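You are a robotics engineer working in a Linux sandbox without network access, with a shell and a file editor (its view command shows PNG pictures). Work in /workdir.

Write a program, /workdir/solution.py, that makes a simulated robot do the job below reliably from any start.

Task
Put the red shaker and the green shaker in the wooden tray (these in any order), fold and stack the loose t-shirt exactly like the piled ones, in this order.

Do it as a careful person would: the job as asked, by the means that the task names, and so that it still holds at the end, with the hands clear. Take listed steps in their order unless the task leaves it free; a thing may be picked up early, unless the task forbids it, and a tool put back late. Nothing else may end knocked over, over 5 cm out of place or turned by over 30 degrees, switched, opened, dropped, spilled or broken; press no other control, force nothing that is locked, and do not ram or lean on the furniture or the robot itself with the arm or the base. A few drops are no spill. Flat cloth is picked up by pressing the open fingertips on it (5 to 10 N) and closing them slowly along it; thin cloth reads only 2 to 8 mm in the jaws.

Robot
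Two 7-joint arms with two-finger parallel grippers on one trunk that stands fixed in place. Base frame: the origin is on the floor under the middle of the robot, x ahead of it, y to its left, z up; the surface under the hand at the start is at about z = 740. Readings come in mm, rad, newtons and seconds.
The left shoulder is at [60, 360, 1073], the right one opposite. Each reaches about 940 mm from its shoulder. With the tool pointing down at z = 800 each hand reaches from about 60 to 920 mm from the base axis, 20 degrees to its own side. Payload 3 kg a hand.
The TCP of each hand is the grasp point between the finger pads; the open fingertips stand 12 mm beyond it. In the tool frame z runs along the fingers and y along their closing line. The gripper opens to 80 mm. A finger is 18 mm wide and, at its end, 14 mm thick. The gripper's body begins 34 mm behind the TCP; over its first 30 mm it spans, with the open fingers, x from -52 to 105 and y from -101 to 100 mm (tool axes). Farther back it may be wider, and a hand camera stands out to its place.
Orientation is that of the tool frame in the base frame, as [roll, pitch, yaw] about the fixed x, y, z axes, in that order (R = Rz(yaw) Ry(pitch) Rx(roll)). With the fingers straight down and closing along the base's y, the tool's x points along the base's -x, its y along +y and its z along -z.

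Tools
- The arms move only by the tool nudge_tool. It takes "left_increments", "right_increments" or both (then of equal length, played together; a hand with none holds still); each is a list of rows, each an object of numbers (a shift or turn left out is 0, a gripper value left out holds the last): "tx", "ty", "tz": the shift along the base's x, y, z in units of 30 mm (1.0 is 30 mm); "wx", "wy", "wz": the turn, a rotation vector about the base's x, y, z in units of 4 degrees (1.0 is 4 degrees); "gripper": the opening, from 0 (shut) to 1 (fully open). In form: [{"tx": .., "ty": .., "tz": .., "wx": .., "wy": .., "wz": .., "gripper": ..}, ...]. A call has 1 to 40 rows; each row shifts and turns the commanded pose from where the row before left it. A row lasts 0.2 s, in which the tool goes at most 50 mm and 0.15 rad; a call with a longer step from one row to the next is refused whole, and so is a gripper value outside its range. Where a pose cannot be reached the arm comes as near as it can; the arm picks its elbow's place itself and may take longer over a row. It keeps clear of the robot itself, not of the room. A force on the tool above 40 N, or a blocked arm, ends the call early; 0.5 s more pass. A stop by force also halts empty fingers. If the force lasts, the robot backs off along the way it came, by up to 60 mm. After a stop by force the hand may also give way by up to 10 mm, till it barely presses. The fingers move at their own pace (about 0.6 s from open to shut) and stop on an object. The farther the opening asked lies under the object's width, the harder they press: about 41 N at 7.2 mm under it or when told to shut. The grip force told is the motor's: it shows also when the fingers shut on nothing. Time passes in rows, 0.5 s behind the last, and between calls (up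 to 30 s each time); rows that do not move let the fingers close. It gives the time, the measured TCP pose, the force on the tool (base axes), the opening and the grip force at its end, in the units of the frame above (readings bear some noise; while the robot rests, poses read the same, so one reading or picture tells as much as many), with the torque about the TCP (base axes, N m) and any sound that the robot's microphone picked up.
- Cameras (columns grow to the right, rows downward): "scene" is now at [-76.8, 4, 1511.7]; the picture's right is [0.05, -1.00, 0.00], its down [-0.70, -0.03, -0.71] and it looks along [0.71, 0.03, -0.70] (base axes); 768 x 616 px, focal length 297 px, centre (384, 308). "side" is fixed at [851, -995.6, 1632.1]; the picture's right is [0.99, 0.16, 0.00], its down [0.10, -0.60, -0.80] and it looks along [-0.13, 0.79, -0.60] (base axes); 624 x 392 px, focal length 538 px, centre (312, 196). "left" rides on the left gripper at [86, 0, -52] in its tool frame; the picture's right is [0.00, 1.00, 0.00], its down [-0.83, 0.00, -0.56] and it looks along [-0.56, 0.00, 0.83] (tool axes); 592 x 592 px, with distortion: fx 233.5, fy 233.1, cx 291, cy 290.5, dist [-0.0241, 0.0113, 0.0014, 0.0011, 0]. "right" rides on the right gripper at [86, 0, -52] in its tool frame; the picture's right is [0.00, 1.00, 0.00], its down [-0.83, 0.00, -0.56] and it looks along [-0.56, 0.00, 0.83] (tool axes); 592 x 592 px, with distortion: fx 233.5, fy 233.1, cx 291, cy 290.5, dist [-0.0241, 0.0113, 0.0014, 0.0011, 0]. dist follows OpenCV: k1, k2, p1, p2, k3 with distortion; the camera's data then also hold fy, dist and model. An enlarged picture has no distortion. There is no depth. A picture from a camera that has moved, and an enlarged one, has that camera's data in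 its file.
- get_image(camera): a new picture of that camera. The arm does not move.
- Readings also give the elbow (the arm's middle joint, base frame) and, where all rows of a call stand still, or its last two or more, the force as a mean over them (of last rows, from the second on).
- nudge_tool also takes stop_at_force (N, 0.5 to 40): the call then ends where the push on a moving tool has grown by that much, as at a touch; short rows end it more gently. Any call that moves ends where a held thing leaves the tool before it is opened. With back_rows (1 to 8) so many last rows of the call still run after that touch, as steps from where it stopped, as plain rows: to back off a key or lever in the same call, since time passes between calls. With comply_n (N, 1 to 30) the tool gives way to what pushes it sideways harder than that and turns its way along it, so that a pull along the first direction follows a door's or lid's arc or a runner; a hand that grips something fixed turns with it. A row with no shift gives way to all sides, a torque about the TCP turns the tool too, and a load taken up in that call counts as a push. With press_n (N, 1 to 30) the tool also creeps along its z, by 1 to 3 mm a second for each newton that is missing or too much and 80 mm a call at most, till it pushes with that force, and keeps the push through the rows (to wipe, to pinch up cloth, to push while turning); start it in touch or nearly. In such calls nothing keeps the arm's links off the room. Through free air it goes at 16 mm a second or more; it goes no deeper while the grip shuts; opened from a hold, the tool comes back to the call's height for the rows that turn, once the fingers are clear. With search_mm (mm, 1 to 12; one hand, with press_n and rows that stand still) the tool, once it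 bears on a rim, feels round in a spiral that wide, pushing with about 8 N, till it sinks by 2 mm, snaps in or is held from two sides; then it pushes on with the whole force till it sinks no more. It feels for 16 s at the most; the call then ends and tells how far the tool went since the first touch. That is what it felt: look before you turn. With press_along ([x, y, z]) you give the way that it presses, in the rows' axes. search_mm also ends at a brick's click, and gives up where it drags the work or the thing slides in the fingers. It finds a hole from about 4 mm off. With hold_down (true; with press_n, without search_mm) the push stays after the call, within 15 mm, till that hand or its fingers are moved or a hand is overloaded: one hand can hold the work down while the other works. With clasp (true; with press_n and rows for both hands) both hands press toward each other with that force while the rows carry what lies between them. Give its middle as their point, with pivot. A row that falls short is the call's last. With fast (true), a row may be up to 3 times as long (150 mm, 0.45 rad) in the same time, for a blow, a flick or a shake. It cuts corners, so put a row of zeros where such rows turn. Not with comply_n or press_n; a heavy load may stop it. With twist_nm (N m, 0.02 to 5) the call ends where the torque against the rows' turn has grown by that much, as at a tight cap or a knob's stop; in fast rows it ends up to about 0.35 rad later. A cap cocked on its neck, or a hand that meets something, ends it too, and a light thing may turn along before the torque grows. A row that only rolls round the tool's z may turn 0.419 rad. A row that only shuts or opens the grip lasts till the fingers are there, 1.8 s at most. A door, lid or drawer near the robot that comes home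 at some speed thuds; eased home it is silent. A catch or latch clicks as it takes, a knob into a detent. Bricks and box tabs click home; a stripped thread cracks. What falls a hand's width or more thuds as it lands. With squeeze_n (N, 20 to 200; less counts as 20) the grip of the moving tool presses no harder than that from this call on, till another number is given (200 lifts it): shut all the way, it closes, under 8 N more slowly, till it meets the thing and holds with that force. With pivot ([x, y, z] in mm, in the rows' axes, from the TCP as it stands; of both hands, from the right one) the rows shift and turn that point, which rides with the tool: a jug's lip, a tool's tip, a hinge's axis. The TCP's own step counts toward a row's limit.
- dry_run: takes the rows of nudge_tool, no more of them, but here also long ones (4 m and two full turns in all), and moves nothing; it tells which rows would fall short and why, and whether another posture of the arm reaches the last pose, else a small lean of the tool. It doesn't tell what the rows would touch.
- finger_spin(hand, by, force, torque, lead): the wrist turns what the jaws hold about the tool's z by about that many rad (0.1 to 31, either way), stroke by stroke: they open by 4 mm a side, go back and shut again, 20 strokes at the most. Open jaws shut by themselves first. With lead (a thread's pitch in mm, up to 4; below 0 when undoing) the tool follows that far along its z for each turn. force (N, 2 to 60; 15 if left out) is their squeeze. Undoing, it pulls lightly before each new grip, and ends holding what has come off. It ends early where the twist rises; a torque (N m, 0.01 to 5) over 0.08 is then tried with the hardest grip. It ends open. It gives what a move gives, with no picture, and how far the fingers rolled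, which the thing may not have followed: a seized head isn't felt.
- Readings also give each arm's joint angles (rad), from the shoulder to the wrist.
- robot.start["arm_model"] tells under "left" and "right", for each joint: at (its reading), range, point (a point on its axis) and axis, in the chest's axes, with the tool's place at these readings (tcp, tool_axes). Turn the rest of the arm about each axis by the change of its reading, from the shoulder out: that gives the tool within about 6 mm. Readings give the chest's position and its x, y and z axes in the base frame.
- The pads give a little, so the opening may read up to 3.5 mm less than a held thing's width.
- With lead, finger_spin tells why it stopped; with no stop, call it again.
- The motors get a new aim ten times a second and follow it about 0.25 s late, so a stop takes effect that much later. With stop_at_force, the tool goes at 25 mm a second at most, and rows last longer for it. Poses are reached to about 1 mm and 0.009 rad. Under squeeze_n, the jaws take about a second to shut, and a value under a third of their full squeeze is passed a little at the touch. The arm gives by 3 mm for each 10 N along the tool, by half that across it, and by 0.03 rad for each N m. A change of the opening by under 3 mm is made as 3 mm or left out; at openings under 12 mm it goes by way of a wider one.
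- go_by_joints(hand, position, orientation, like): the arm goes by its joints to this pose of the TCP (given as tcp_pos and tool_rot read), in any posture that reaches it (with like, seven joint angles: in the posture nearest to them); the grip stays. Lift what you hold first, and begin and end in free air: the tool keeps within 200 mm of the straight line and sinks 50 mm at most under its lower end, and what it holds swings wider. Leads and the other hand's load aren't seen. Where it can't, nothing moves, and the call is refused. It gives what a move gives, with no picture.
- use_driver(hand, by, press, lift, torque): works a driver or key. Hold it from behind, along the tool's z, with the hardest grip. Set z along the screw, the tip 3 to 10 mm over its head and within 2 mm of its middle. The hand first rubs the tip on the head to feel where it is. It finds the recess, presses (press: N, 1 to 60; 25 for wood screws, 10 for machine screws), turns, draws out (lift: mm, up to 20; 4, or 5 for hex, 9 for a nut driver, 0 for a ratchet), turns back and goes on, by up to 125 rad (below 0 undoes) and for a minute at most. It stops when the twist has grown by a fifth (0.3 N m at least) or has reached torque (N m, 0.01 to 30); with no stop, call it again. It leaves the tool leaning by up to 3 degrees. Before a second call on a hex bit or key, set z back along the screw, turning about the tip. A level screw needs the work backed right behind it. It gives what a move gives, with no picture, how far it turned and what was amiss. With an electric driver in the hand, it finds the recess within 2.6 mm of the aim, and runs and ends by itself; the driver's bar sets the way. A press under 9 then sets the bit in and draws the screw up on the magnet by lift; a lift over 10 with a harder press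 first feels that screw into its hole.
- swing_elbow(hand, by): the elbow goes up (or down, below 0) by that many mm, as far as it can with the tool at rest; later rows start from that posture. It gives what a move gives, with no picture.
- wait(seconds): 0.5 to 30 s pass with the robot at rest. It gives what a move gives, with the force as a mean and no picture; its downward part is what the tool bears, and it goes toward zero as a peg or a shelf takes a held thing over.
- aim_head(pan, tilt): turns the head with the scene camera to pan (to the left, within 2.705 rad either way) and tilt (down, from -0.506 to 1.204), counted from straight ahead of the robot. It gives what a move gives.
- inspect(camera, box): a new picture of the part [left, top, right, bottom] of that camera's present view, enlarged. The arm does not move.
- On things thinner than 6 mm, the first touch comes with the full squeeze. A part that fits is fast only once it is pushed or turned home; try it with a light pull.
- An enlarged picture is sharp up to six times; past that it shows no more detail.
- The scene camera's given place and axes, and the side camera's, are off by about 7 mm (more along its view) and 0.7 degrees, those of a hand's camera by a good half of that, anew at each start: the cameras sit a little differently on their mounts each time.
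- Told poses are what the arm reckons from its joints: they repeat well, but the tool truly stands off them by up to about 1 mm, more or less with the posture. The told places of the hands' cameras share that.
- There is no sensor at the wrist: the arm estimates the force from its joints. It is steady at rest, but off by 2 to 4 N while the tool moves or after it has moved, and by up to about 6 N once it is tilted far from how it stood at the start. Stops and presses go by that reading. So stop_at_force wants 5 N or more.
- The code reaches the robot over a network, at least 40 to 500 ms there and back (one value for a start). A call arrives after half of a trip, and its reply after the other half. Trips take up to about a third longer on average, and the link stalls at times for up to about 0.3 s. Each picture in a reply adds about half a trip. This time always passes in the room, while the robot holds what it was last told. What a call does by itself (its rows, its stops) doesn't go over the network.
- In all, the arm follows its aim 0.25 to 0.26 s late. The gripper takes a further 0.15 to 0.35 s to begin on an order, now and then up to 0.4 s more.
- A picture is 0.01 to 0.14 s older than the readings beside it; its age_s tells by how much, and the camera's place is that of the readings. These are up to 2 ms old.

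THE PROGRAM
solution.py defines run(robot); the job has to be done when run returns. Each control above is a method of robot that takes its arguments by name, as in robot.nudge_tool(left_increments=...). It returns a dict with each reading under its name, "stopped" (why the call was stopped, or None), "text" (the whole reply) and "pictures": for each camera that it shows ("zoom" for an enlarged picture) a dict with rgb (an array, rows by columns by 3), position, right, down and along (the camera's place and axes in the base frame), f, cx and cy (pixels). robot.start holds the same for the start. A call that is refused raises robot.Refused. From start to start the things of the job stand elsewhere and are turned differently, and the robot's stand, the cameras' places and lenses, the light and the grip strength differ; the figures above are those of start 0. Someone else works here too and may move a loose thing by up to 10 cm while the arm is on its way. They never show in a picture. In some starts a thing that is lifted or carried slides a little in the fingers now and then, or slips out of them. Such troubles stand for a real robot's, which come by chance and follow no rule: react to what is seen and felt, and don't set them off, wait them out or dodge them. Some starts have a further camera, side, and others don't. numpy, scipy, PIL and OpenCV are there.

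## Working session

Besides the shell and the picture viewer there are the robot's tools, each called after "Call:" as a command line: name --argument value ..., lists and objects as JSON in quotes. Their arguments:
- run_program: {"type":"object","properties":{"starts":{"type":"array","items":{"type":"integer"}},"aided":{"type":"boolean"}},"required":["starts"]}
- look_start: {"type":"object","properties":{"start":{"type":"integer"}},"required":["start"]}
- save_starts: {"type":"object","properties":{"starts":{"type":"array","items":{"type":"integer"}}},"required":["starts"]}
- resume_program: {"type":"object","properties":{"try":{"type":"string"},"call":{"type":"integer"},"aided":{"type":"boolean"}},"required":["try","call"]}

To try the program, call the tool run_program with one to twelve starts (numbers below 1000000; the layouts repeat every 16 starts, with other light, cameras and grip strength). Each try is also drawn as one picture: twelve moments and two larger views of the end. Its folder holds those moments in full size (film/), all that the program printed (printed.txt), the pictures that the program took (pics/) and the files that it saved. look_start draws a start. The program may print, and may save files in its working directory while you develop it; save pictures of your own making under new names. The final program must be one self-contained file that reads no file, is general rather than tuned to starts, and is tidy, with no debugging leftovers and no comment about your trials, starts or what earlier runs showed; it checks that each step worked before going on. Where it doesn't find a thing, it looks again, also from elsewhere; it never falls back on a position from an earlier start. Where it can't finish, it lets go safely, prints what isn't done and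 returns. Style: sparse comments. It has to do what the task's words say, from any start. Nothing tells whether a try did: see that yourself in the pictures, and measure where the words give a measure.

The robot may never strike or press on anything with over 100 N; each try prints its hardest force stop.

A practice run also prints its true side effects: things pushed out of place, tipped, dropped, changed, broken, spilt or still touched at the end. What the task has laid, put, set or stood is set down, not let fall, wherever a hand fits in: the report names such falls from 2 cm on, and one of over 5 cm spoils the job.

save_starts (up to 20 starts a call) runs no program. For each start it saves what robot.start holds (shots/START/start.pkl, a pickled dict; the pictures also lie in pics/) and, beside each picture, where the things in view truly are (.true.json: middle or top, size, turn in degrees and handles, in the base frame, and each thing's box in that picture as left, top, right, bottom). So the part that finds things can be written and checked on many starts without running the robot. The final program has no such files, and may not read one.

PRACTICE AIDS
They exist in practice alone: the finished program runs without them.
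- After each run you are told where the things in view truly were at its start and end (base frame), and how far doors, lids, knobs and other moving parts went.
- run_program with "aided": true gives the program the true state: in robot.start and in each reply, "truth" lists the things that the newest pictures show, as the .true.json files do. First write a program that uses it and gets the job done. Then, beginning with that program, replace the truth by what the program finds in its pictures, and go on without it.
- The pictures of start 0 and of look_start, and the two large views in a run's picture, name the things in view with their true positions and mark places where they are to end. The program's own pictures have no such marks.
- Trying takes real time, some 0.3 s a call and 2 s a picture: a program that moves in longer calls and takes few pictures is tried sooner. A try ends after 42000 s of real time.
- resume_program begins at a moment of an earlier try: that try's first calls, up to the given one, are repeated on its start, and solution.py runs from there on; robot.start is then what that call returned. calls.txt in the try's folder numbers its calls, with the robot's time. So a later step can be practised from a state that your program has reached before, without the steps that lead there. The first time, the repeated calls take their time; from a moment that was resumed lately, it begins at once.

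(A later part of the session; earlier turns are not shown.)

```bash
cd /workdir; python3 -c "
import json
for i in range(16):
    seen={}
    for c in ['scene','side','left','right']:
        try: d=json.load(open(f'shots/{i}/pics/000_{c}.true.json'))
        except Exception as e: print(e); continue
        if isinstance(d,dict): d=d.get('things',d)
        for t in d:
            seen[json.dumps({k:v for k,v in t.items() if k!='box'})]=1
    print(i)
    for k in seen: print('  ',k)
"
```

```text
0
   {"name": "red shaker", "centre": [539.0, -12.0, 760.0], "size": [42.0, 42.0, 55.0], "yaw": 141.0, "tilt": 97, "foot_top_z": [736.0, 785.0]}
   {"name": "shaker tray", "top": [905.0, -132.0, 745.0], "size": [140.0, 100.0], "yaw": -62.0}
   {"name": "green shaker", "centre": [770.0, -20.0, 760.0], "size": [42.0, 42.0, 55.0], "yaw": 61.0, "tilt": 97, "foot_top_z": [736.0, 785.0]}
   {"name": "yellow t-shirt", "centre": [730.0, 176.0, 766.0], "corners": [[624.0, 226.0, 745.0], [658.0, 107.0, 771.0], [816.0, 73.0, 747.0], [778.0, 280.0, 748.0]], "top_z": 813.0, "own_corners": [[747.0, 167.0, 741.0], [721.0, 229.0, 741.0], [704.0, 268.0, 745.0], [786.0, 95.0, 741.0]], "lies_open": 0.24, "neck": [745.0, 290.0, 741.0]}
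   {"name": "folded yellow t-shirt", "centre": [599.0, -230.0, 771.0], "size": [189.0, 229.0, 21.0], "yaw": -94.0, "tilt": 0, "foot_top_z": [761.0, 782.0]}
   {"name": "folded yellow t-shirt", "centre": [609.0, -231.0, 750.0], "size": [189.0, 229.0, 21.0], "yaw": -97.0, "tilt": 0, "foot_top_z": [738.0, 762.0]}
   {"name": "pickup ring", "centre": [625.0, -435.0, 744.0], "size": [48.0, 90.0, 8.0], "yaw": -90.0, "tilt": 0, "foot_top_z": [740.0, 748.0]}
   {"name": "tension nut", "centre": [599.0, 599.0, 818.0], "size": [26.0, 26.0, 35.0], "yaw": -90.0, "tilt": 0, "foot_top_z": [800.0, 835.0]}
1
   {"name": "red shaker", "centre": [569.0, 73.0, 760.0], "size": [42.0, 42.0, 55.0], "yaw": 99.0, "tilt": 97, "foot_top_z": [736.0, 785.0]}
   {"name": "shaker tray", "top": [903.0, -240.0, 745.0], "size": [140.0, 100.0], "yaw": -122.0}
   {"name": "green shaker", "centre": [706.0, -42.0, 760.0], "size": [42.0, 42.0, 55.0], "yaw": 140.0, "tilt": 97, "foot_top_z": [736.0, 785.0]}
   {"name": "yellow t-shirt", "centre": [653.0, 183.0, 766.0], "corners": [[567.0, 128.0, 763.0], [726.0, 70.0, 747.0], [713.0, 280.0, 748.0], [554.0, 245.0, 745.0]], "top_z": 813.0, "own_corners": [[668.0, 172.0, 741.0], [650.0, 236.0, 741.0], [638.0, 277.0, 745.0], [699.0, 95.0, 741.0]], "lies_open": 0.24, "neck": [681.0, 294.0, 741.0]}
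   {"name": "folded yellow t-shirt", "centre": [606.0, -208.0, 771.0], "size": [189.0, 229.0, 21.0], "yaw": -94.0, "tilt": 0, "foot_top_z": [761.0, 782.0]}
   {"name": "folded yellow t-shirt", "centre": [616.0, -209.0, 750.0], "size": [189.0, 229.0, 21.0], "yaw": -96.0, "tilt": 0, "foot_top_z": [738.0, 762.0]}
   {"name": "pickup ring", "centre": [625.0, -435.0, 744.0], "size": [48.0, 90.0, 8.0], "yaw": -90.0, "tilt": 0, "foot_top_z": [740.0, 748.0]}
   {"name": "tension nut", "centre": [599.0, 599.0, 818.0], "size": [26.0, 26.0, 35.0], "yaw": -90.0, "tilt": 0, "foot_top_z": [800.0, 835.0]}
   {"name": "gold pickup", "centre": [760.0, -435.0, 752.0], "size": [38.0, 70.0, 25.0], "yaw": -90.0, "tilt": 0, "foot_top_z": [740.0, 765.0]}
   {"name": "wooden tray", "centre": [903.0, -240.0, 757.0], "size": [150.0, 110.0, 35.0], "yaw": -122.0, "tilt": 0, "foot_top_z": [740.0, 775.0]}
   {"name": "pickup ring", "centre": [625.0, -520.0, 744.0], "size": [48.0, 90.0, 8.0], "yaw": -90.0, "tilt": 0, "foot_top_z": [740.0, 748.0]}
   {"name": "black pickup", "centre": [760.0, -520.0, 752.0], "size": [38.0, 70.0, 25.0], "yaw": -90.0, "tilt": 0, "foot_top_z": [740.0, 765.0]}
   {"name": "drum hoop", "centre": [660.0, 685.0, 806.0], "size": [192.0, 196.0, 20.0], "yaw": -90.0, "tilt": 0, "foot_top_z": [796.0, 816.0]}
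2
   {"name": "red shaker", "centre": [563.0, 45.0, 760.0], "size": [42.0, 42.0, 55.0], "yaw": -14.0, "tilt": 97, "foot_top_z": [736.0, 785.0]}
   {"name": "shaker tray", "top": [855.0, -146.0, 745.0], "size": [140.0, 100.0], "yaw": -122.0}
   {"name": "green shaker", "centre": [845.0, 221.0, 760.0], "size": [42.0, 42.0, 55.0], "yaw": 94.0, "tilt": 97, "foot_top_z": [736.0, 785.0]}
   {"name": "yellow t-shirt", "centre": [656.0, 278.0, 766.0], "corners": [[540.0, 296.0, 745.0], [606.0, 191.0, 771.0], [768.0, 204.0, 747.0], [672.0, 392.0, 748.0]], "top_z": 813.0, "own_corners": [[674.0, 275.0, 741.0], [632.0, 326.0, 741.0], [604.0, 358.0, 745.0], [733.0, 216.0, 741.0]], "lies_open": 0.24, "neck": [637.0, 392.0, 741.0]}
   {"name": "folded yellow t-shirt", "centre": [600.0, -149.0, 771.0], "size": [189.0, 229.0, 21.0], "yaw": -90.0, "tilt": 0, "foot_top_z": [761.0, 782.0]}
   {"name": "folded yellow t-shirt", "centre": [610.0, -147.0, 750.0], "size": [189.0, 229.0, 21.0], "yaw": -93.0, "tilt": 0, "foot_top_z": [738.0, 762.0]}
   {"name": "pickup ring", "centre": [625.0, -335.0, 744.0], "size": [48.0, 90.0, 8.0], "yaw": -90.0, "tilt": 0, "foot_top_z": [740.0, 748.0]}
   {"name": "gold pickup", "centre": [760.0, -335.0, 752.0], "size": [38.0, 70.0, 25.0], "yaw": -90.0, "tilt": 0, "foot_top_z": [740.0, 765.0]}
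   {"name": "wooden tray", "centre": [855.0, -146.0, 757.0], "size": [150.0, 110.0, 35.0], "yaw": -122.0, "tilt": 0, "foot_top_z": [740.0, 775.0]}
   {"name": "tension nut", "centre": [599.0, 698.0, 818.0], "size": [26.0, 26.0, 35.0], "yaw": -90.0, "tilt": 0, "foot_top_z": [800.0, 835.0]}
   {"name": "pickup ring", "centre": [625.0, -420.0, 744.0], "size": [48.0, 90.0, 8.0], "yaw": -90.0, "tilt": 0, "foot_top_z": [740.0, 748.0]}
   {"name": "black pickup", "centre": [760.0, -420.0, 752.0], "size": [38.0, 70.0, 25.0], "yaw": -90.0, "tilt": 0, "foot_top_z": [740.0, 765.0]}
3
   {"name": "red shaker", "centre": [497.0, -142.0, 760.0], "size": [42.0, 42.0, 55.0], "yaw": 154.0, "tilt": 97, "foot_top_z": [736.0, 785.0]}
   {"name": "shaker tray", "top": [827.0, -291.0, 745.0], "size": [140.0, 100.0], "yaw": -76.0}
   {"name": "green shaker", "centre": [594.0, -185.0, 760.0], "size": [42.0, 42.0, 55.0], "yaw": 96.0, "tilt": 97, "foot_top_z": [736.0, 785.0]}
   {"name": "yellow t-shirt", "centre": [594.0, -24.0, 766.0], "corners": [[486.0, 20.0, 745.0], [525.0, -97.0, 771.0], [685.0, -124.0, 747.0], [637.0, 82.0, 748.0]], "top_z": 813.0, "own_corners": [[611.0, -33.0, 741.0], [582.0, 28.0, 741.0], [563.0, 65.0, 745.0], [653.0, -103.0, 741.0]], "lies_open": 0.24, "neck": [603.0, 90.0, 741.0]}
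   {"name": "folded yellow t-shirt", "centre": [546.0, -404.0, 771.0], "size": [189.0, 229.0, 21.0], "yaw": -89.0, "tilt": 0, "foot_top_z": [761.0, 782.0]}
   {"name": "tension nut", "centre": [549.0, 449.0, 818.0], "size": [26.0, 26.0, 35.0], "yaw": -90.0, "tilt": 0, "foot_top_z": [800.0, 835.0]}
   {"name": "folded yellow t-shirt", "centre": [556.0, -400.0, 750.0], "size": [189.0, 229.0, 21.0], "yaw": -91.0, "tilt": 0, "foot_top_z": [738.0, 762.0]}
   {"name": "drum hoop", "centre": [610.0, 535.0, 806.0], "size": [192.0, 196.0, 20.0], "yaw": -90.0, "tilt": 0, "foot_top_z": [796.0, 816.0]}
   {"name": "pickup ring", "centre": [575.0, -585.0, 744.0], "size": [48.0, 90.0, 8.0], "yaw": -90.0, "tilt": 0, "foot_top_z": [740.0, 748.0]}
   {"name": "mesh head", "centre": [599.0, 535.0, 800.0], "size": [171.0, 171.0, 17.0], "yaw": -90.0, "tilt": 0, "foot_top_z": [792.0, 809.0]}
4
   {"name": "red shaker", "centre": [440.0, -247.0, 760.0], "size": [42.0, 42.0, 55.0], "yaw": 49.0, "tilt": 97, "foot_top_z": [736.0, 785.0]}
   {"name": "shaker tray", "top": [828.0, -458.0, 745.0], "size": [140.0, 100.0], "yaw": -97.0}
   {"name": "green shaker", "centre": [636.0, -346.0, 760.0], "size": [42.0, 42.0, 55.0], "yaw": 76.0, "tilt": 97, "foot_top_z": [736.0, 785.0]}
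   {"name": "yellow t-shirt", "centre": [580.0, -176.0, 766.0], "corners": [[464.0, -162.0, 745.0], [533.0, -265.0, 771.0], [694.0, -248.0, 747.0], [593.0, -62.0, 748.0]], "top_z": 813.0, "own_corners": [[599.0, -180.0, 741.0], [555.0, -129.0, 741.0], [527.0, -98.0, 745.0], [659.0, -236.0, 741.0]], "lies_open": 0.24, "neck": [558.0, -63.0, 741.0]}
   {"name": "folded yellow t-shirt", "centre": [506.0, -555.0, 771.0], "size": [189.0, 229.0, 21.0], "yaw": -89.0, "tilt": 0, "foot_top_z": [761.0, 782.0]}
   {"name": "folded yellow t-shirt", "centre": [516.0, -551.0, 750.0], "size": [189.0, 229.0, 21.0], "yaw": -92.0, "tilt": 0, "foot_top_z": [738.0, 762.0]}
   {"name": "pickup ring", "centre": [525.0, -735.0, 744.0], "size": [48.0, 90.0, 8.0], "yaw": -90.0, "tilt": 0, "foot_top_z": [740.0, 748.0]}
   {"name": "tension nut", "centre": [499.0, 299.0, 818.0], "size": [26.0, 26.0, 35.0], "yaw": -90.0, "tilt": 0, "foot_top_z": [800.0, 835.0]}
   {"name": "gold pickup", "centre": [660.0, -735.0, 752.0], "size": [38.0, 70.0, 25.0], "yaw": -90.0, "tilt": 0, "foot_top_z": [740.0, 765.0]}
   {"name": "pickup ring", "centre": [525.0, -820.0, 744.0], "size": [48.0, 90.0, 8.0], "yaw": -90.0, "tilt": 0, "foot_top_z": [740.0, 748.0]}
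5
   {"name": "red shaker", "centre": [553.0, 179.0, 760.0], "size": [42.0, 42.0, 55.0], "yaw": 110.0, "tilt": 97, "foot_top_z": [736.0, 785.0]}
   {"name": "shaker tray", "top": [850.0, -93.0, 745.0], "size": [140.0, 100.0], "yaw": -96.0}
   {"name": "green shaker", "centre": [665.0, 40.0, 760.0], "size": [42.0, 42.0, 55.0], "yaw": -125.0, "tilt": 97, "foot_top_z": [736.0, 785.0]}
   {"name": "yellow t-shirt", "centre": [692.0, 272.0, 766.0], "corners": [[611.0, 212.0, 771.0], [764.0, 158.0, 747.0], [753.0, 368.0, 748.0], [593.0, 335.0, 745.0]], "top_z": 813.0, "own_corners": [[707.0, 261.0, 741.0], [689.0, 325.0, 741.0], [678.0, 365.0, 745.0], [737.0, 183.0, 741.0]], "lies_open": 0.24, "neck": [721.0, 383.0, 741.0]}
   {"name": "folded yellow t-shirt", "centre": [599.0, -139.0, 771.0], "size": [189.0, 229.0, 21.0], "yaw": -90.0, "tilt": 0, "foot_top_z": [761.0, 782.0]}
   {"name": "folded yellow t-shirt", "centre": [609.0, -136.0, 750.0], "size": [189.0, 229.0, 21.0], "yaw": -93.0, "tilt": 0, "foot_top_z": [738.0, 762.0]}
   {"name": "tension nut", "centre": [599.0, 698.0, 818.0], "size": [26.0, 26.0, 35.0], "yaw": -90.0, "tilt": 0, "foot_top_z": [800.0, 835.0]}
   {"name": "pickup ring", "centre": [625.0, -335.0, 744.0], "size": [48.0, 90.0, 8.0], "yaw": -90.0, "tilt": 0, "foot_top_z": [740.0, 748.0]}
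   {"name": "wooden tray", "centre": [850.0, -93.0, 757.0], "size": [150.0, 110.0, 35.0], "yaw": -96.0, "tilt": 0, "foot_top_z": [740.0, 775.0]}
   {"name": "drum hoop", "centre": [660.0, 785.0, 806.0], "size": [192.0, 196.0, 20.0], "yaw": -90.0, "tilt": 0, "foot_top_z": [796.0, 816.0]}
   {"name": "mesh head", "centre": [649.0, 785.0, 800.0], "size": [171.0, 171.0, 17.0], "yaw": -90.0, "tilt": 0, "foot_top_z": [792.0, 809.0]}
6
   {"name": "red shaker", "centre": [771.0, 68.0, 760.0], "size": [42.0, 42.0, 55.0], "yaw": 60.0, "tilt": 97, "foot_top_z": [736.0, 785.0]}
   {"name": "shaker tray", "top": [897.0, -81.0, 745.0], "size": [140.0, 100.0], "yaw": -123.0}
   {"name": "green shaker", "centre": [571.0, 43.0, 760.0], "size": [42.0, 42.0, 55.0], "yaw": 69.0, "tilt": 97, "foot_top_z": [736.0, 785.0]}
   {"name": "yellow t-shirt", "centre": [722.0, 197.0, 766.0], "corners": [[611.0, 233.0, 745.0], [659.0, 118.0, 771.0], [821.0, 106.0, 747.0], [756.0, 306.0, 748.0]], "top_z": 813.0, "own_corners": [[740.0, 190.0, 741.0], [706.0, 248.0, 741.0], [684.0, 284.0, 745.0], [788.0, 123.0, 741.0]], "lies_open": 0.24, "neck": [722.0, 312.0, 741.0]}
   {"name": "folded yellow t-shirt", "centre": [599.0, -158.0, 771.0], "size": [189.0, 229.0, 21.0], "yaw": -85.0, "tilt": 0, "foot_top_z": [761.0, 782.0]}
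   {"name": "folded yellow t-shirt", "centre": [611.0, -151.0, 750.0], "size": [189.0, 229.0, 21.0], "yaw": -88.0, "tilt": 0, "foot_top_z": [738.0, 762.0]}
   {"name": "pickup ring", "centre": [625.0, -335.0, 744.0], "size": [48.0, 90.0, 8.0], "yaw": -90.0, "tilt": 0, "foot_top_z": [740.0, 748.0]}
   {"name": "pickup ring", "centre": [625.0, -420.0, 744.0], "size": [48.0, 90.0, 8.0], "yaw": -90.0, "tilt": 0, "foot_top_z": [740.0, 748.0]}
   {"name": "gold pickup", "centre": [760.0, -335.0, 752.0], "size": [38.0, 70.0, 25.0], "yaw": -90.0, "tilt": 0, "foot_top_z": [740.0, 765.0]}
7
   {"name": "red shaker", "centre": [686.0, -16.0, 760.0], "size": [42.0, 42.0, 55.0], "yaw": 7.0, "tilt": 97, "foot_top_z": [736.0, 785.0]}
   {"name": "shaker tray", "top": [857.0, -126.0, 745.0], "size": [140.0, 100.0], "yaw": -73.0}
   {"name": "green shaker", "centre": [519.0, 26.0, 760.0], "size": [42.0, 42.0, 55.0], "yaw": -27.0, "tilt": 97, "foot_top_z": [736.0, 785.0]}
   {"name": "yellow t-shirt", "centre": [756.0, 155.0, 766.0], "corners": [[650.0, 203.0, 745.0], [685.0, 84.0, 771.0], [845.0, 53.0, 747.0], [802.0, 260.0, 748.0]], "top_z": 813.0, "own_corners": [[773.0, 147.0, 741.0], [746.0, 208.0, 741.0], [728.0, 246.0, 745.0], [814.0, 75.0, 741.0]], "lies_open": 0.24, "neck": [769.0, 270.0, 741.0]}
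   {"name": "folded yellow t-shirt", "centre": [605.0, -184.0, 771.0], "size": [189.0, 229.0, 21.0], "yaw": -89.0, "tilt": 0, "foot_top_z": [761.0, 782.0]}
   {"name": "folded yellow t-shirt", "centre": [615.0, -180.0, 750.0], "size": [189.0, 229.0, 21.0], "yaw": -91.0, "tilt": 0, "foot_top_z": [738.0, 762.0]}
   {"name": "pickup ring", "centre": [625.0, -385.0, 744.0], "size": [48.0, 90.0, 8.0], "yaw": -90.0, "tilt": 0, "foot_top_z": [740.0, 748.0]}
   {"name": "pickup ring", "centre": [625.0, -470.0, 744.0], "size": [48.0, 90.0, 8.0], "yaw": -90.0, "tilt": 0, "foot_top_z": [740.0, 748.0]}
   {"name": "gold pickup", "centre": [760.0, -385.0, 752.0], "size": [38.0, 70.0, 25.0], "yaw": -90.0, "tilt": 0, "foot_top_z": [740.0, 765.0]}
   {"name": "tension nut", "centre": [599.0, 648.0, 818.0], "size": [26.0, 26.0, 35.0], "yaw": -90.0, "tilt": 0, "foot_top_z": [800.0, 835.0]}
8
   {"name": "red shaker", "centre": [591.0, 67.0, 760.0], "size": [42.0, 42.0, 55.0], "yaw": 32.0, "tilt": 97, "foot_top_z": [736.0, 785.0]}
   {"name": "shaker tray", "top": [904.0, -156.0, 745.0], "size": [140.0, 100.0], "yaw": -82.0}
   {"name": "green shaker", "centre": [727.0, 45.0, 760.0], "size": [42.0, 42.0, 55.0], "yaw": 9.0, "tilt": 97, "foot_top_z": [736.0, 785.0]}
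   {"name": "yellow t-shirt", "centre": [709.0, 271.0, 766.0], "corners": [[596.0, 304.0, 745.0], [648.0, 191.0, 771.0], [810.0, 182.0, 747.0], [740.0, 381.0, 748.0]], "top_z": 813.0, "own_corners": [[726.0, 265.0, 741.0], [691.0, 322.0, 741.0], [668.0, 357.0, 745.0], [776.0, 199.0, 741.0]], "lies_open": 0.24, "neck": [705.0, 386.0, 741.0]}
   {"name": "folded yellow t-shirt", "centre": [593.0, -138.0, 771.0], "size": [189.0, 229.0, 21.0], "yaw": -87.0, "tilt": 0, "foot_top_z": [761.0, 782.0]}
   {"name": "folded yellow t-shirt", "centre": [604.0, -132.0, 750.0], "size": [189.0, 229.0, 21.0], "yaw": -90.0, "tilt": 0, "foot_top_z": [738.0, 762.0]}
   {"name": "pickup ring", "centre": [625.0, -335.0, 744.0], "size": [48.0, 90.0, 8.0], "yaw": -90.0, "tilt": 0, "foot_top_z": [740.0, 748.0]}
   {"name": "gold pickup", "centre": [760.0, -335.0, 752.0], "size": [38.0, 70.0, 25.0], "yaw": -90.0, "tilt": 0, "foot_top_z": [740.0, 765.0]}
   {"name": "pickup ring", "centre": [625.0, -420.0, 744.0], "size": [48.0, 90.0, 8.0], "yaw": -90.0, "tilt": 0, "foot_top_z": [740.0, 748.0]}
   {"name": "wooden tray", "centre": [904.0, -156.0, 757.0], "size": [150.0, 110.0, 35.0], "yaw": -82.0, "tilt": 0, "foot_top_z": [740.0, 775.0]}
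   {"name": "black pickup", "centre": [760.0, -420.0, 752.0], "size": [38.0, 70.0, 25.0], "yaw": -90.0, "tilt": 0, "foot_top_z": [740.0, 765.0]}
9
   {"name": "red shaker", "centre": [636.0, -18.0, 760.0], "size": [42.0, 42.0, 55.0], "yaw": 80.0, "tilt": 97, "foot_top_z": [736.0, 785.0]}
   {"name": "shaker tray", "top": [948.0, -215.0, 745.0], "size": [140.0, 100.0], "yaw": -89.0}
   {"name": "green shaker", "centre": [563.0, 34.0, 760.0], "size": [42.0, 42.0, 55.0], "yaw": 107.0, "tilt": 97, "foot_top_z": [736.0, 785.0]}
   {"name": "yellow t-shirt", "centre": [699.0, 143.0, 766.0], "corners": [[611.0, 92.0, 763.0], [766.0, 26.0, 747.0], [764.0, 237.0, 748.0], [603.0, 210.0, 745.0]], "top_z": 813.0, "own_corners": [[714.0, 131.0, 741.0], [699.0, 196.0, 741.0], [689.0, 237.0, 745.0], [740.0, 53.0, 741.0]], "lies_open": 0.23, "neck": [733.0, 253.0, 741.0]}
   {"name": "folded yellow t-shirt", "centre": [595.0, -228.0, 771.0], "size": [189.0, 229.0, 21.0], "yaw": -85.0, "tilt": 0, "foot_top_z": [761.0, 782.0]}
   {"name": "folded yellow t-shirt", "centre": [607.0, -221.0, 750.0], "size": [189.0, 229.0, 21.0], "yaw": -88.0, "tilt": 0, "foot_top_z": [738.0, 762.0]}
   {"name": "pickup ring", "centre": [625.0, -435.0, 744.0], "size": [48.0, 90.0, 8.0], "yaw": -90.0, "tilt": 0, "foot_top_z": [740.0, 748.0]}
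10
   {"name": "red shaker", "centre": [535.0, -93.0, 760.0], "size": [42.0, 42.0, 55.0], "yaw": -81.0, "tilt": 97, "foot_top_z": [736.0, 785.0]}
   {"name": "shaker tray", "top": [905.0, -243.0, 745.0], "size": [140.0, 100.0], "yaw": -94.0}
   {"name": "green shaker", "centre": [611.0, -182.0, 760.0], "size": [42.0, 42.0, 55.0], "yaw": 162.0, "tilt": 97, "foot_top_z": [736.0, 785.0]}
   {"name": "yellow t-shirt", "centre": [724.0, 51.0, 766.0], "corners": [[639.0, -3.0, 771.0], [788.0, -68.0, 747.0], [793.0, 143.0, 748.0], [631.0, 121.0, 745.0]], "top_z": 813.0, "own_corners": [[739.0, 39.0, 741.0], [726.0, 104.0, 741.0], [717.0, 145.0, 745.0], [762.0, -41.0, 741.0]], "lies_open": 0.24, "neck": [762.0, 159.0, 741.0]}
   {"name": "folded yellow t-shirt", "centre": [592.0, -344.0, 771.0], "size": [189.0, 229.0, 21.0], "yaw": -89.0, "tilt": 0, "foot_top_z": [761.0, 782.0]}
   {"name": "folded yellow t-shirt", "centre": [602.0, -340.0, 750.0], "size": [189.0, 229.0, 21.0], "yaw": -92.0, "tilt": 0, "foot_top_z": [738.0, 762.0]}
   {"name": "tension nut", "centre": [599.0, 499.0, 818.0], "size": [26.0, 26.0, 35.0], "yaw": -90.0, "tilt": 0, "foot_top_z": [800.0, 835.0]}
11
   {"name": "red shaker", "centre": [626.0, 65.0, 760.0], "size": [42.0, 42.0, 55.0], "yaw": 14.0, "tilt": 97, "foot_top_z": [736.0, 785.0]}
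   {"name": "shaker tray", "top": [872.0, -105.0, 745.0], "size": [140.0, 100.0], "yaw": -80.0}
   {"name": "green shaker", "centre": [570.0, 212.0, 760.0], "size": [42.0, 42.0, 55.0], "yaw": 118.0, "tilt": 97, "foot_top_z": [736.0, 785.0]}
   {"name": "yellow t-shirt", "centre": [762.0, 241.0, 766.0], "corners": [[657.0, 294.0, 745.0], [687.0, 174.0, 771.0], [845.0, 136.0, 747.0], [812.0, 344.0, 748.0]], "top_z": 813.0, "own_corners": [[778.0, 232.0, 741.0], [754.0, 294.0, 741.0], [737.0, 333.0, 745.0], [815.0, 158.0, 741.0]], "lies_open": 0.24, "neck": [779.0, 355.0, 741.0]}
   {"name": "folded yellow t-shirt", "centre": [599.0, -105.0, 771.0], "size": [189.0, 229.0, 21.0], "yaw": -85.0, "tilt": 0, "foot_top_z": [761.0, 782.0]}
   {"name": "folded yellow t-shirt", "centre": [611.0, -97.0, 750.0], "size": [189.0, 229.0, 21.0], "yaw": -87.0, "tilt": 0, "foot_top_z": [738.0, 762.0]}
   {"name": "tension nut", "centre": [599.0, 749.0, 818.0], "size": [26.0, 26.0, 35.0], "yaw": -90.0, "tilt": 0, "foot_top_z": [800.0, 835.0]}
12
   {"name": "red shaker", "centre": [566.0, 47.0, 760.0], "size": [42.0, 42.0, 55.0], "yaw": 44.0, "tilt": 97, "foot_top_z": [736.0, 785.0]}
   {"name": "shaker tray", "top": [903.0, -127.0, 745.0], "size": [140.0, 100.0], "yaw": -53.0}
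   {"name": "green shaker", "centre": [711.0, -68.0, 760.0], "size": [42.0, 42.0, 55.0], "yaw": 83.0, "tilt": 97, "foot_top_z": [736.0, 785.0]}
   {"name": "yellow t-shirt", "centre": [713.0, 175.0, 766.0], "corners": [[626.0, 126.0, 771.0], [770.0, 53.0, 747.0], [787.0, 263.0, 748.0], [624.0, 250.0, 745.0]], "top_z": 813.0, "own_corners": [[727.0, 162.0, 741.0], [718.0, 228.0, 741.0], [711.0, 270.0, 745.0], [746.0, 82.0, 741.0]], "lies_open": 0.24, "neck": [757.0, 281.0, 741.0]}
   {"name": "folded yellow t-shirt", "centre": [604.0, -262.0, 771.0], "size": [189.0, 229.0, 21.0], "yaw": -89.0, "tilt": 0, "foot_top_z": [761.0, 782.0]}
   {"name": "folded yellow t-shirt", "centre": [614.0, -258.0, 750.0], "size": [189.0, 229.0, 21.0], "yaw": -91.0, "tilt": 0, "foot_top_z": [738.0, 762.0]}
   {"name": "pickup ring", "centre": [625.0, -435.0, 744.0], "size": [48.0, 90.0, 8.0], "yaw": -90.0, "tilt": 0, "foot_top_z": [740.0, 748.0]}
   {"name": "gold pickup", "centre": [760.0, -435.0, 752.0], "size": [38.0, 70.0, 25.0], "yaw": -90.0, "tilt": 0, "foot_top_z": [740.0, 765.0]}
   {"name": "pickup ring", "centre": [625.0, -520.0, 744.0], "size": [48.0, 90.0, 8.0], "yaw": -90.0, "tilt": 0, "foot_top_z": [740.0, 748.0]}
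   {"name": "black pickup", "centre": [760.0, -520.0, 752.0], "size": [38.0, 70.0, 25.0], "yaw": -90.0, "tilt": 0, "foot_top_z": [740.0, 765.0]}
   {"name": "tension nut", "centre": [599.0, 599.0, 818.0], "size": [26.0, 26.0, 35.0], "yaw": -90.0, "tilt": 0, "foot_top_z": [800.0, 835.0]}
13
   {"name": "red shaker", "centre": [475.0, -177.0, 760.0], "size": [42.0, 42.0, 55.0], "yaw": 157.0, "tilt": 97, "foot_top_z": [736.0, 785.0]}
   {"name": "shaker tray", "top": [761.0, -417.0, 745.0], "size": [140.0, 100.0], "yaw": -113.0}
   {"name": "green shaker", "centre": [648.0, -272.0, 760.0], "size": [42.0, 42.0, 55.0], "yaw": -179.0, "tilt": 97, "foot_top_z": [736.0, 785.0]}
   {"name": "yellow t-shirt", "centre": [596.0, -41.0, 766.0], "corners": [[488.0, 6.0, 745.0], [525.0, -112.0, 771.0], [685.0, -141.0, 747.0], [641.0, 65.0, 748.0]], "top_z": 813.0, "own_corners": [[612.0, -49.0, 741.0], [585.0, 12.0, 741.0], [567.0, 50.0, 745.0], [654.0, -120.0, 741.0]], "lies_open": 0.24, "neck": [607.0, 74.0, 741.0]}
   {"name": "folded yellow t-shirt", "centre": [499.0, -447.0, 771.0], "size": [189.0, 229.0, 21.0], "yaw": -94.0, "tilt": 0, "foot_top_z": [761.0, 782.0]}
   {"name": "folded yellow t-shirt", "centre": [509.0, -448.0, 750.0], "size": [189.0, 229.0, 21.0], "yaw": -97.0, "tilt": 0, "foot_top_z": [738.0, 762.0]}
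   {"name": "pickup ring", "centre": [525.0, -635.0, 744.0], "size": [48.0, 90.0, 8.0], "yaw": -90.0, "tilt": 0, "foot_top_z": [740.0, 748.0]}
   {"name": "tension nut", "centre": [499.0, 399.0, 818.0], "size": [26.0, 26.0, 35.0], "yaw": -90.0, "tilt": 0, "foot_top_z": [800.0, 835.0]}
   {"name": "wooden tray", "centre": [761.0, -417.0, 757.0], "size": [150.0, 110.0, 35.0], "yaw": -113.0, "tilt": 0, "foot_top_z": [740.0, 775.0]}
   {"name": "gold pickup", "centre": [660.0, -635.0, 752.0], "size": [38.0, 70.0, 25.0], "yaw": -90.0, "tilt": 0, "foot_top_z": [740.0, 765.0]}
   {"name": "pickup ring", "centre": [525.0, -720.0, 744.0], "size": [48.0, 90.0, 8.0], "yaw": -90.0, "tilt": 0, "foot_top_z": [740.0, 748.0]}
14
   {"name": "red shaker", "centre": [702.0, 29.0, 760.0], "size": [42.0, 42.0, 55.0], "yaw": -20.0, "tilt": 97, "foot_top_z": [736.0, 785.0]}
   {"name": "shaker tray", "top": [846.0, -101.0, 745.0], "size": [140.0, 100.0], "yaw": -73.0}
   {"name": "green shaker", "centre": [514.0, 107.0, 760.0], "size": [42.0, 42.0, 55.0], "yaw": -120.0, "tilt": 97, "foot_top_z": [736.0, 785.0]}
   {"name": "yellow t-shirt", "centre": [656.0, 220.0, 766.0], "corners": [[545.0, 256.0, 745.0], [593.0, 142.0, 771.0], [755.0, 129.0, 747.0], [690.0, 330.0, 748.0]], "top_z": 813.0, "own_corners": [[674.0, 213.0, 741.0], [640.0, 271.0, 741.0], [618.0, 307.0, 745.0], [722.0, 147.0, 741.0]], "lies_open": 0.24, "neck": [656.0, 335.0, 741.0]}
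   {"name": "folded yellow t-shirt", "centre": [606.0, -137.0, 771.0], "size": [189.0, 229.0, 21.0], "yaw": -95.0, "tilt": 0, "foot_top_z": [761.0, 782.0]}
   {"name": "folded yellow t-shirt", "centre": [616.0, -139.0, 750.0], "size": [189.0, 229.0, 21.0], "yaw": -97.0, "tilt": 0, "foot_top_z": [738.0, 762.0]}
   {"name": "pickup ring", "centre": [625.0, -335.0, 744.0], "size": [48.0, 90.0, 8.0], "yaw": -90.0, "tilt": 0, "foot_top_z": [740.0, 748.0]}
   {"name": "gold pickup", "centre": [760.0, -335.0, 752.0], "size": [38.0, 70.0, 25.0], "yaw": -90.0, "tilt": 0, "foot_top_z": [740.0, 765.0]}
   {"name": "pickup ring", "centre": [625.0, -420.0, 744.0], "size": [48.0, 90.0, 8.0], "yaw": -90.0, "tilt": 0, "foot_top_z": [740.0, 748.0]}
   {"name": "black pickup", "centre": [760.0, -420.0, 752.0], "size": [38.0, 70.0, 25.0], "yaw": -90.0, "tilt": 0, "foot_top_z": [740.0, 765.0]}
   {"name": "wooden tray", "centre": [846.0, -101.0, 757.0], "size": [150.0, 110.0, 35.0], "yaw": -73.0, "tilt": 0, "foot_top_z": [740.0, 775.0]}
15
   {"name": "red shaker", "centre": [491.0, -185.0, 760.0], "size": [42.0, 42.0, 55.0], "yaw": -65.0, "tilt": 97, "foot_top_z": [736.0, 785.0]}
   {"name": "shaker tray", "top": [801.0, -275.0, 745.0], "size": [140.0, 100.0], "yaw": -95.0}
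   {"name": "green shaker", "centre": [412.0, -153.0, 760.0], "size": [42.0, 42.0, 55.0], "yaw": 4.0, "tilt": 97, "foot_top_z": [736.0, 785.0]}
   {"name": "yellow t-shirt", "centre": [540.0, 32.0, 766.0], "corners": [[427.0, 61.0, 745.0], [482.0, -50.0, 771.0], [644.0, -54.0, 747.0], [568.0, 143.0, 748.0]], "top_z": 813.0, "own_corners": [[558.0, 26.0, 741.0], [521.0, 82.0, 741.0], [497.0, 116.0, 745.0], [610.0, -38.0, 741.0]], "lies_open": 0.24, "neck": [533.0, 146.0, 741.0]}
   {"name": "folded yellow t-shirt", "centre": [451.0, -403.0, 771.0], "size": [189.0, 229.0, 21.0], "yaw": -84.0, "tilt": 0, "foot_top_z": [761.0, 782.0]}
   {"name": "folded yellow t-shirt", "centre": [463.0, -394.0, 750.0], "size": [189.0, 229.0, 21.0], "yaw": -87.0, "tilt": 0, "foot_top_z": [738.0, 762.0]}
   {"name": "gold pickup", "centre": [610.0, -585.0, 752.0], "size": [38.0, 70.0, 25.0], "yaw": -90.0, "tilt": 0, "foot_top_z": [740.0, 765.0]}
   {"name": "wooden tray", "centre": [801.0, -275.0, 757.0], "size": [150.0, 110.0, 35.0], "yaw": -95.0, "tilt": 0, "foot_top_z": [740.0, 775.0]}
   {"name": "pickup ring", "centre": [475.0, -585.0, 744.0], "size": [48.0, 90.0, 8.0], "yaw": -90.0, "tilt": 0, "foot_top_z": [740.0, 748.0]}
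   {"name": "tension nut", "centre": [449.0, 449.0, 818.0], "size": [26.0, 26.0, 35.0], "yaw": -90.0, "tilt": 0, "foot_top_z": [800.0, 835.0]}
```

```bash
cd /workdir; mkdir -p tmp; python3 -c "
import cv2, numpy as np
ims=[cv2.imread(f'shots/{i}/pics/000_scene.png')[200:420,100:700] for i in range(16)]
for i,im in enumerate(ims): cv2.putText(im,str(i),(5,20),0,0.7,(0,0,255),2)
cv2.imwrite('tmp/m_scene.png',np.vstack([np.hstack(ims[r*3:r*3+3]) for r in range(5)]))
ims=[cv2.imread(f'shots/{i}/pics/000_side.png') for i in range(16)]
ims=[cv2.resize(im,(468,294)) for im in ims]
cv2.imwrite('tmp/m_side.png',np.vstack([np.hstack(ims[r*4:r*4+4]) for r in range(4)]))
"
```

```text
(no output)
```

View /workdir/tmp/m_scene.png

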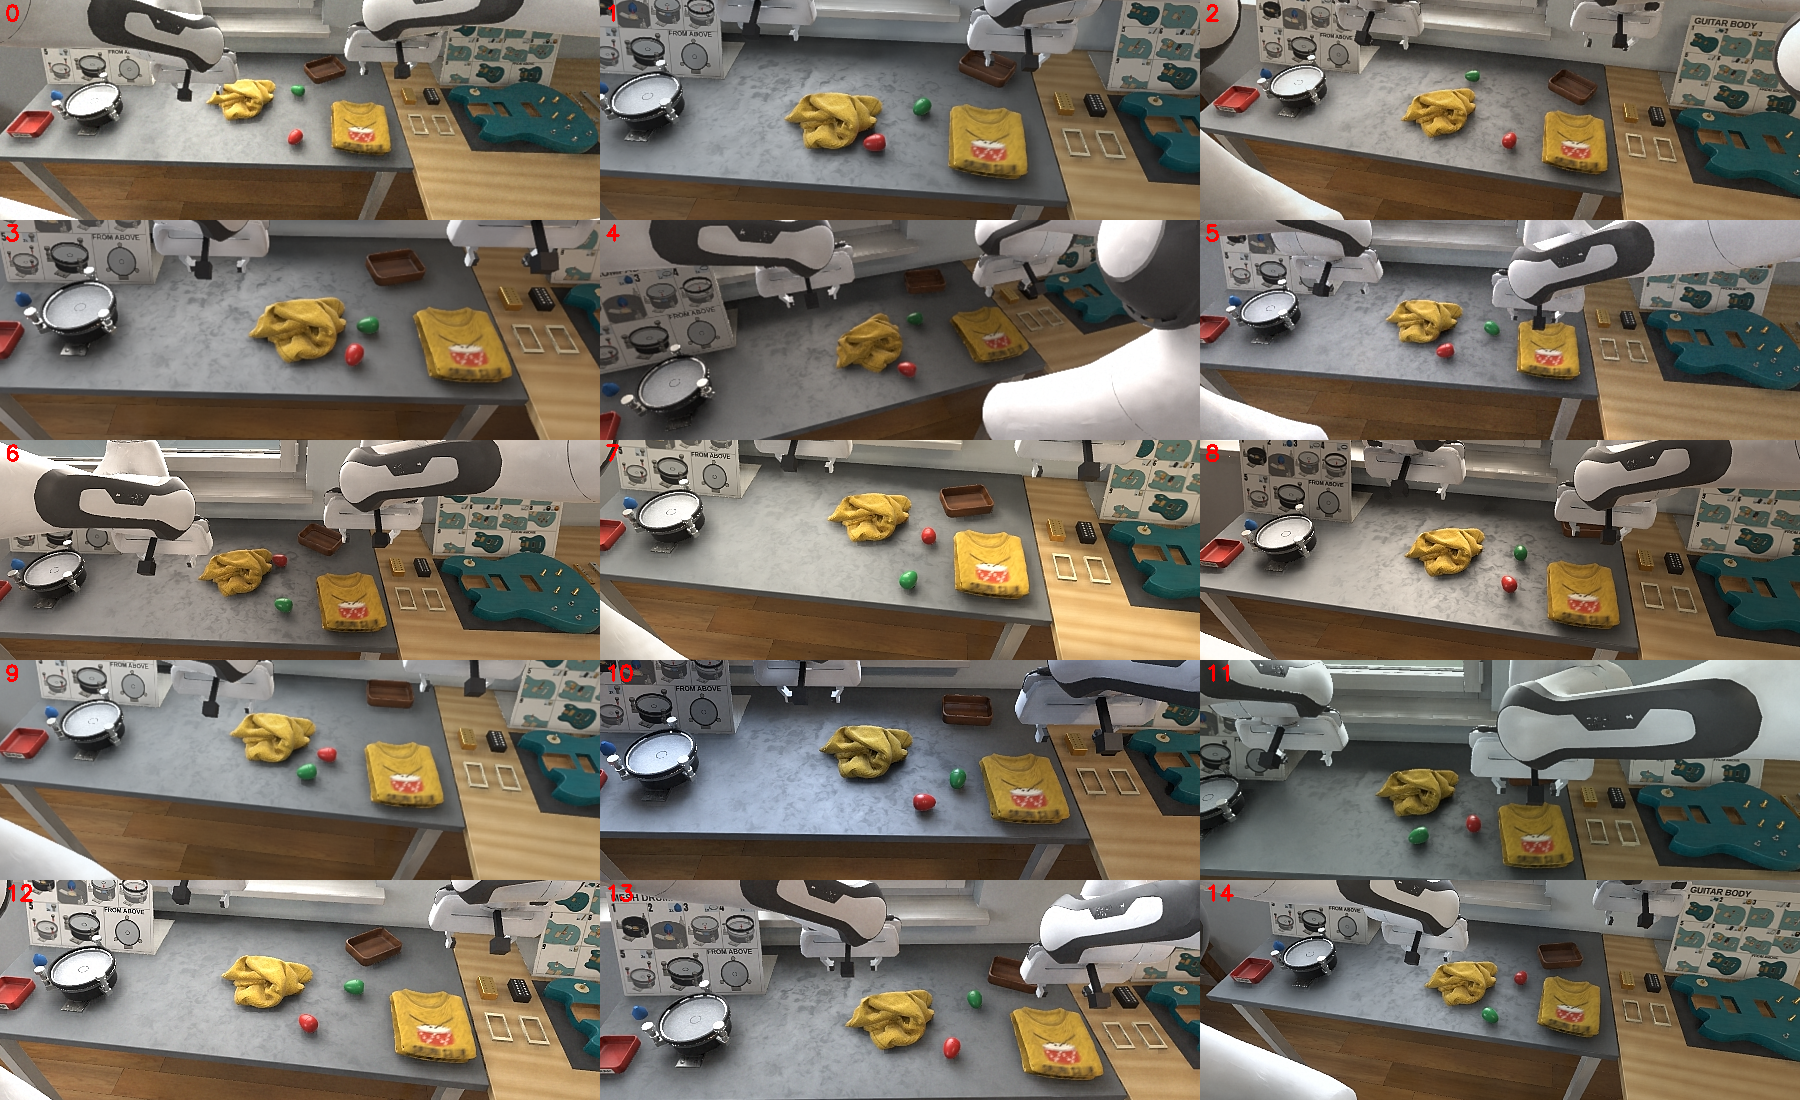

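View /workdir/tmp/m_side.png

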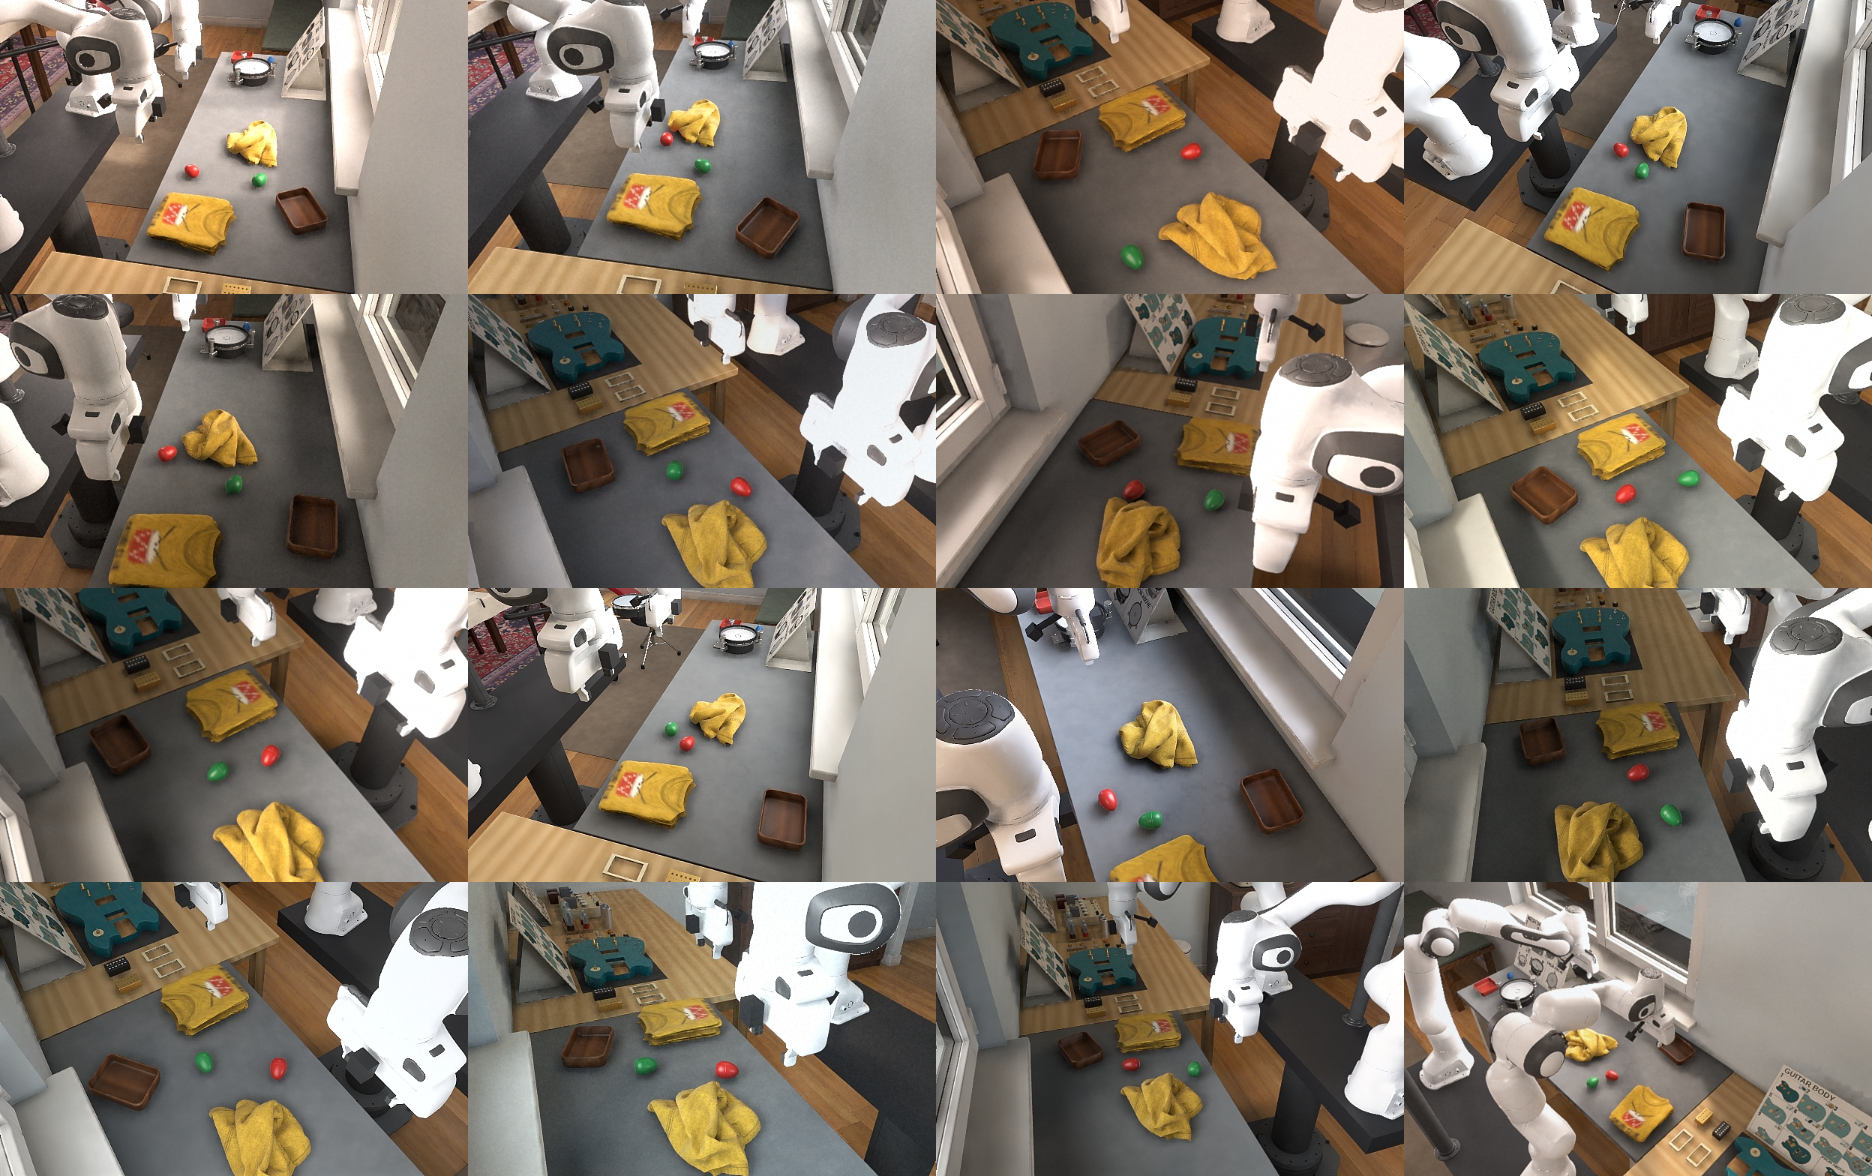

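```bash
cd /workdir; mkdir -p dev; cat > dev/lib0.py <<'EOF'
import math, time, pickle
import numpy as np, cv2
from scipy.spatial.transform import Rotation as Rot

HANDS = ('left', 'right')
def down(yaw=0.0):
    return Rot.from_euler('z', yaw).as_matrix() @ np.diag([-1.0, 1.0, -1.0])

class Bot:
    def __init__(s, robot):
        s.r = robot; s.last = robot.start; s.log = []
        s.n = 0
    def pos(s, h): return np.array(s.last[h + '_tcp_pos'], float)
    def rot(s, h): return Rot.from_euler('xyz', s.last[h + '_tool_rot']).as_matrix()
    def note(s, rep):
        s.last = {**s.last, **rep}
        return rep
    def rows(s, h, p, R, grip, step, turn, n=None):
        p0, R0 = s.pos(h), s.rot(h)
        d = np.zeros(3) if p is None else np.array(p, float) - p0
        w = np.zeros(3) if R is None else Rot.from_matrix(R @ R0.T).as_rotvec()
        if n is None:
            return max(1, math.ceil(np.linalg.norm(d) / step), math.ceil(np.linalg.norm(w) / turn))
        row = dict(zip(('tx', 'ty', 'tz'), d / n / 30)); row.update(zip(('wx', 'wy', 'wz'), np.degrees(w) / n / 4))
        row = {k: float(v) for k, v in row.items()}
        if grip is not None: row['gripper'] = grip
        return [dict(row) for _ in range(n)]
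    def move(s, left=None, right=None, step=45, turn=0.14, **kw):
        goals = {h: g for h, g in (('left', left), ('right', right)) if g is not None}
        n = max(s.rows(h, g.get('p'), g.get('R'), g.get('g'), step, turn) for h, g in goals.items())
        rows = {h: s.rows(h, g.get('p'), g.get('R'), g.get('g'), step, turn, n) for h, g in goals.items()}
        for i in range(0, n, 40):
            rep = s.note(s.r.nudge_tool(**{h + '_increments': r[i:i + 40] for h, r in rows.items()}, **kw))
            if rep['stopped']:
                print('stopped', rep['stopped']); break
        return rep
    def go(s, h, p=None, R=None, g=None, **kw):
        return s.move(**{h: dict(p=p, R=R, g=g)}, **kw)
    def pic(s, cam, name=None, box=None):
        rep = s.note(s.r.get_image(camera=cam) if box is None else s.r.inspect(camera=cam, box=box))
        p = rep['pictures'][cam if box is None else 'zoom']
        if name:
            cv2.imwrite(name + '.png', p['rgb'][..., ::-1])
            pickle.dump((p, rep.get('truth')), open(name + '.pkl', 'wb'))
        return p
EOF
cat > dev/e1.py <<'EOF'
def run(robot):
    b = Bot(robot)
    print(robot.start.get('truth'))
    t=time.time()
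    rep=b.move(left=dict(p=[640,176,1000]), right=dict(p=[560,-230,1000]))
    print(rep.keys(), rep['text'], list(rep['pictures']), time.time()-t)
    def pitch(a): return Rot.from_euler('y',a).as_matrix()
    rep=b.move(left=dict(p=[740,176,960],R=pitch(0.5)@down()), right=dict(p=[640,-230,940],R=pitch(0.5)@down()))
    print(rep['text'], time.time()-t)
    b.pic('left','l1'); b.pic('right','r1'); print(time.time()-t)
    b.pic('left','l1z',[146,100,446,400]); b.pic('right','r1z',[146,100,446,400])
    b.move(left=dict(p=[400,500,1100],R=down()), right=dict(p=[560,-60,800],R=Rot.from_euler('x',-1.0).as_matrix()@down(-math.pi/2)@np.eye(3)),step=45) if False else None
    b.move(left=dict(p=[400,550,1100],R=down()), right=dict(p=[400,-550,1100],R=down()))
    b.pic('scene','s1'); b.pic('scene','s1z',[280,240,520,400]); b.pic('scene','s2z',[400,280,520,380])
    b.pic('side','d1z',[170,230,340,360])
    print(time.time()-t)
EOF
cat dev/lib0.py dev/e1.py > solution.py
```

```text
(no output)
```

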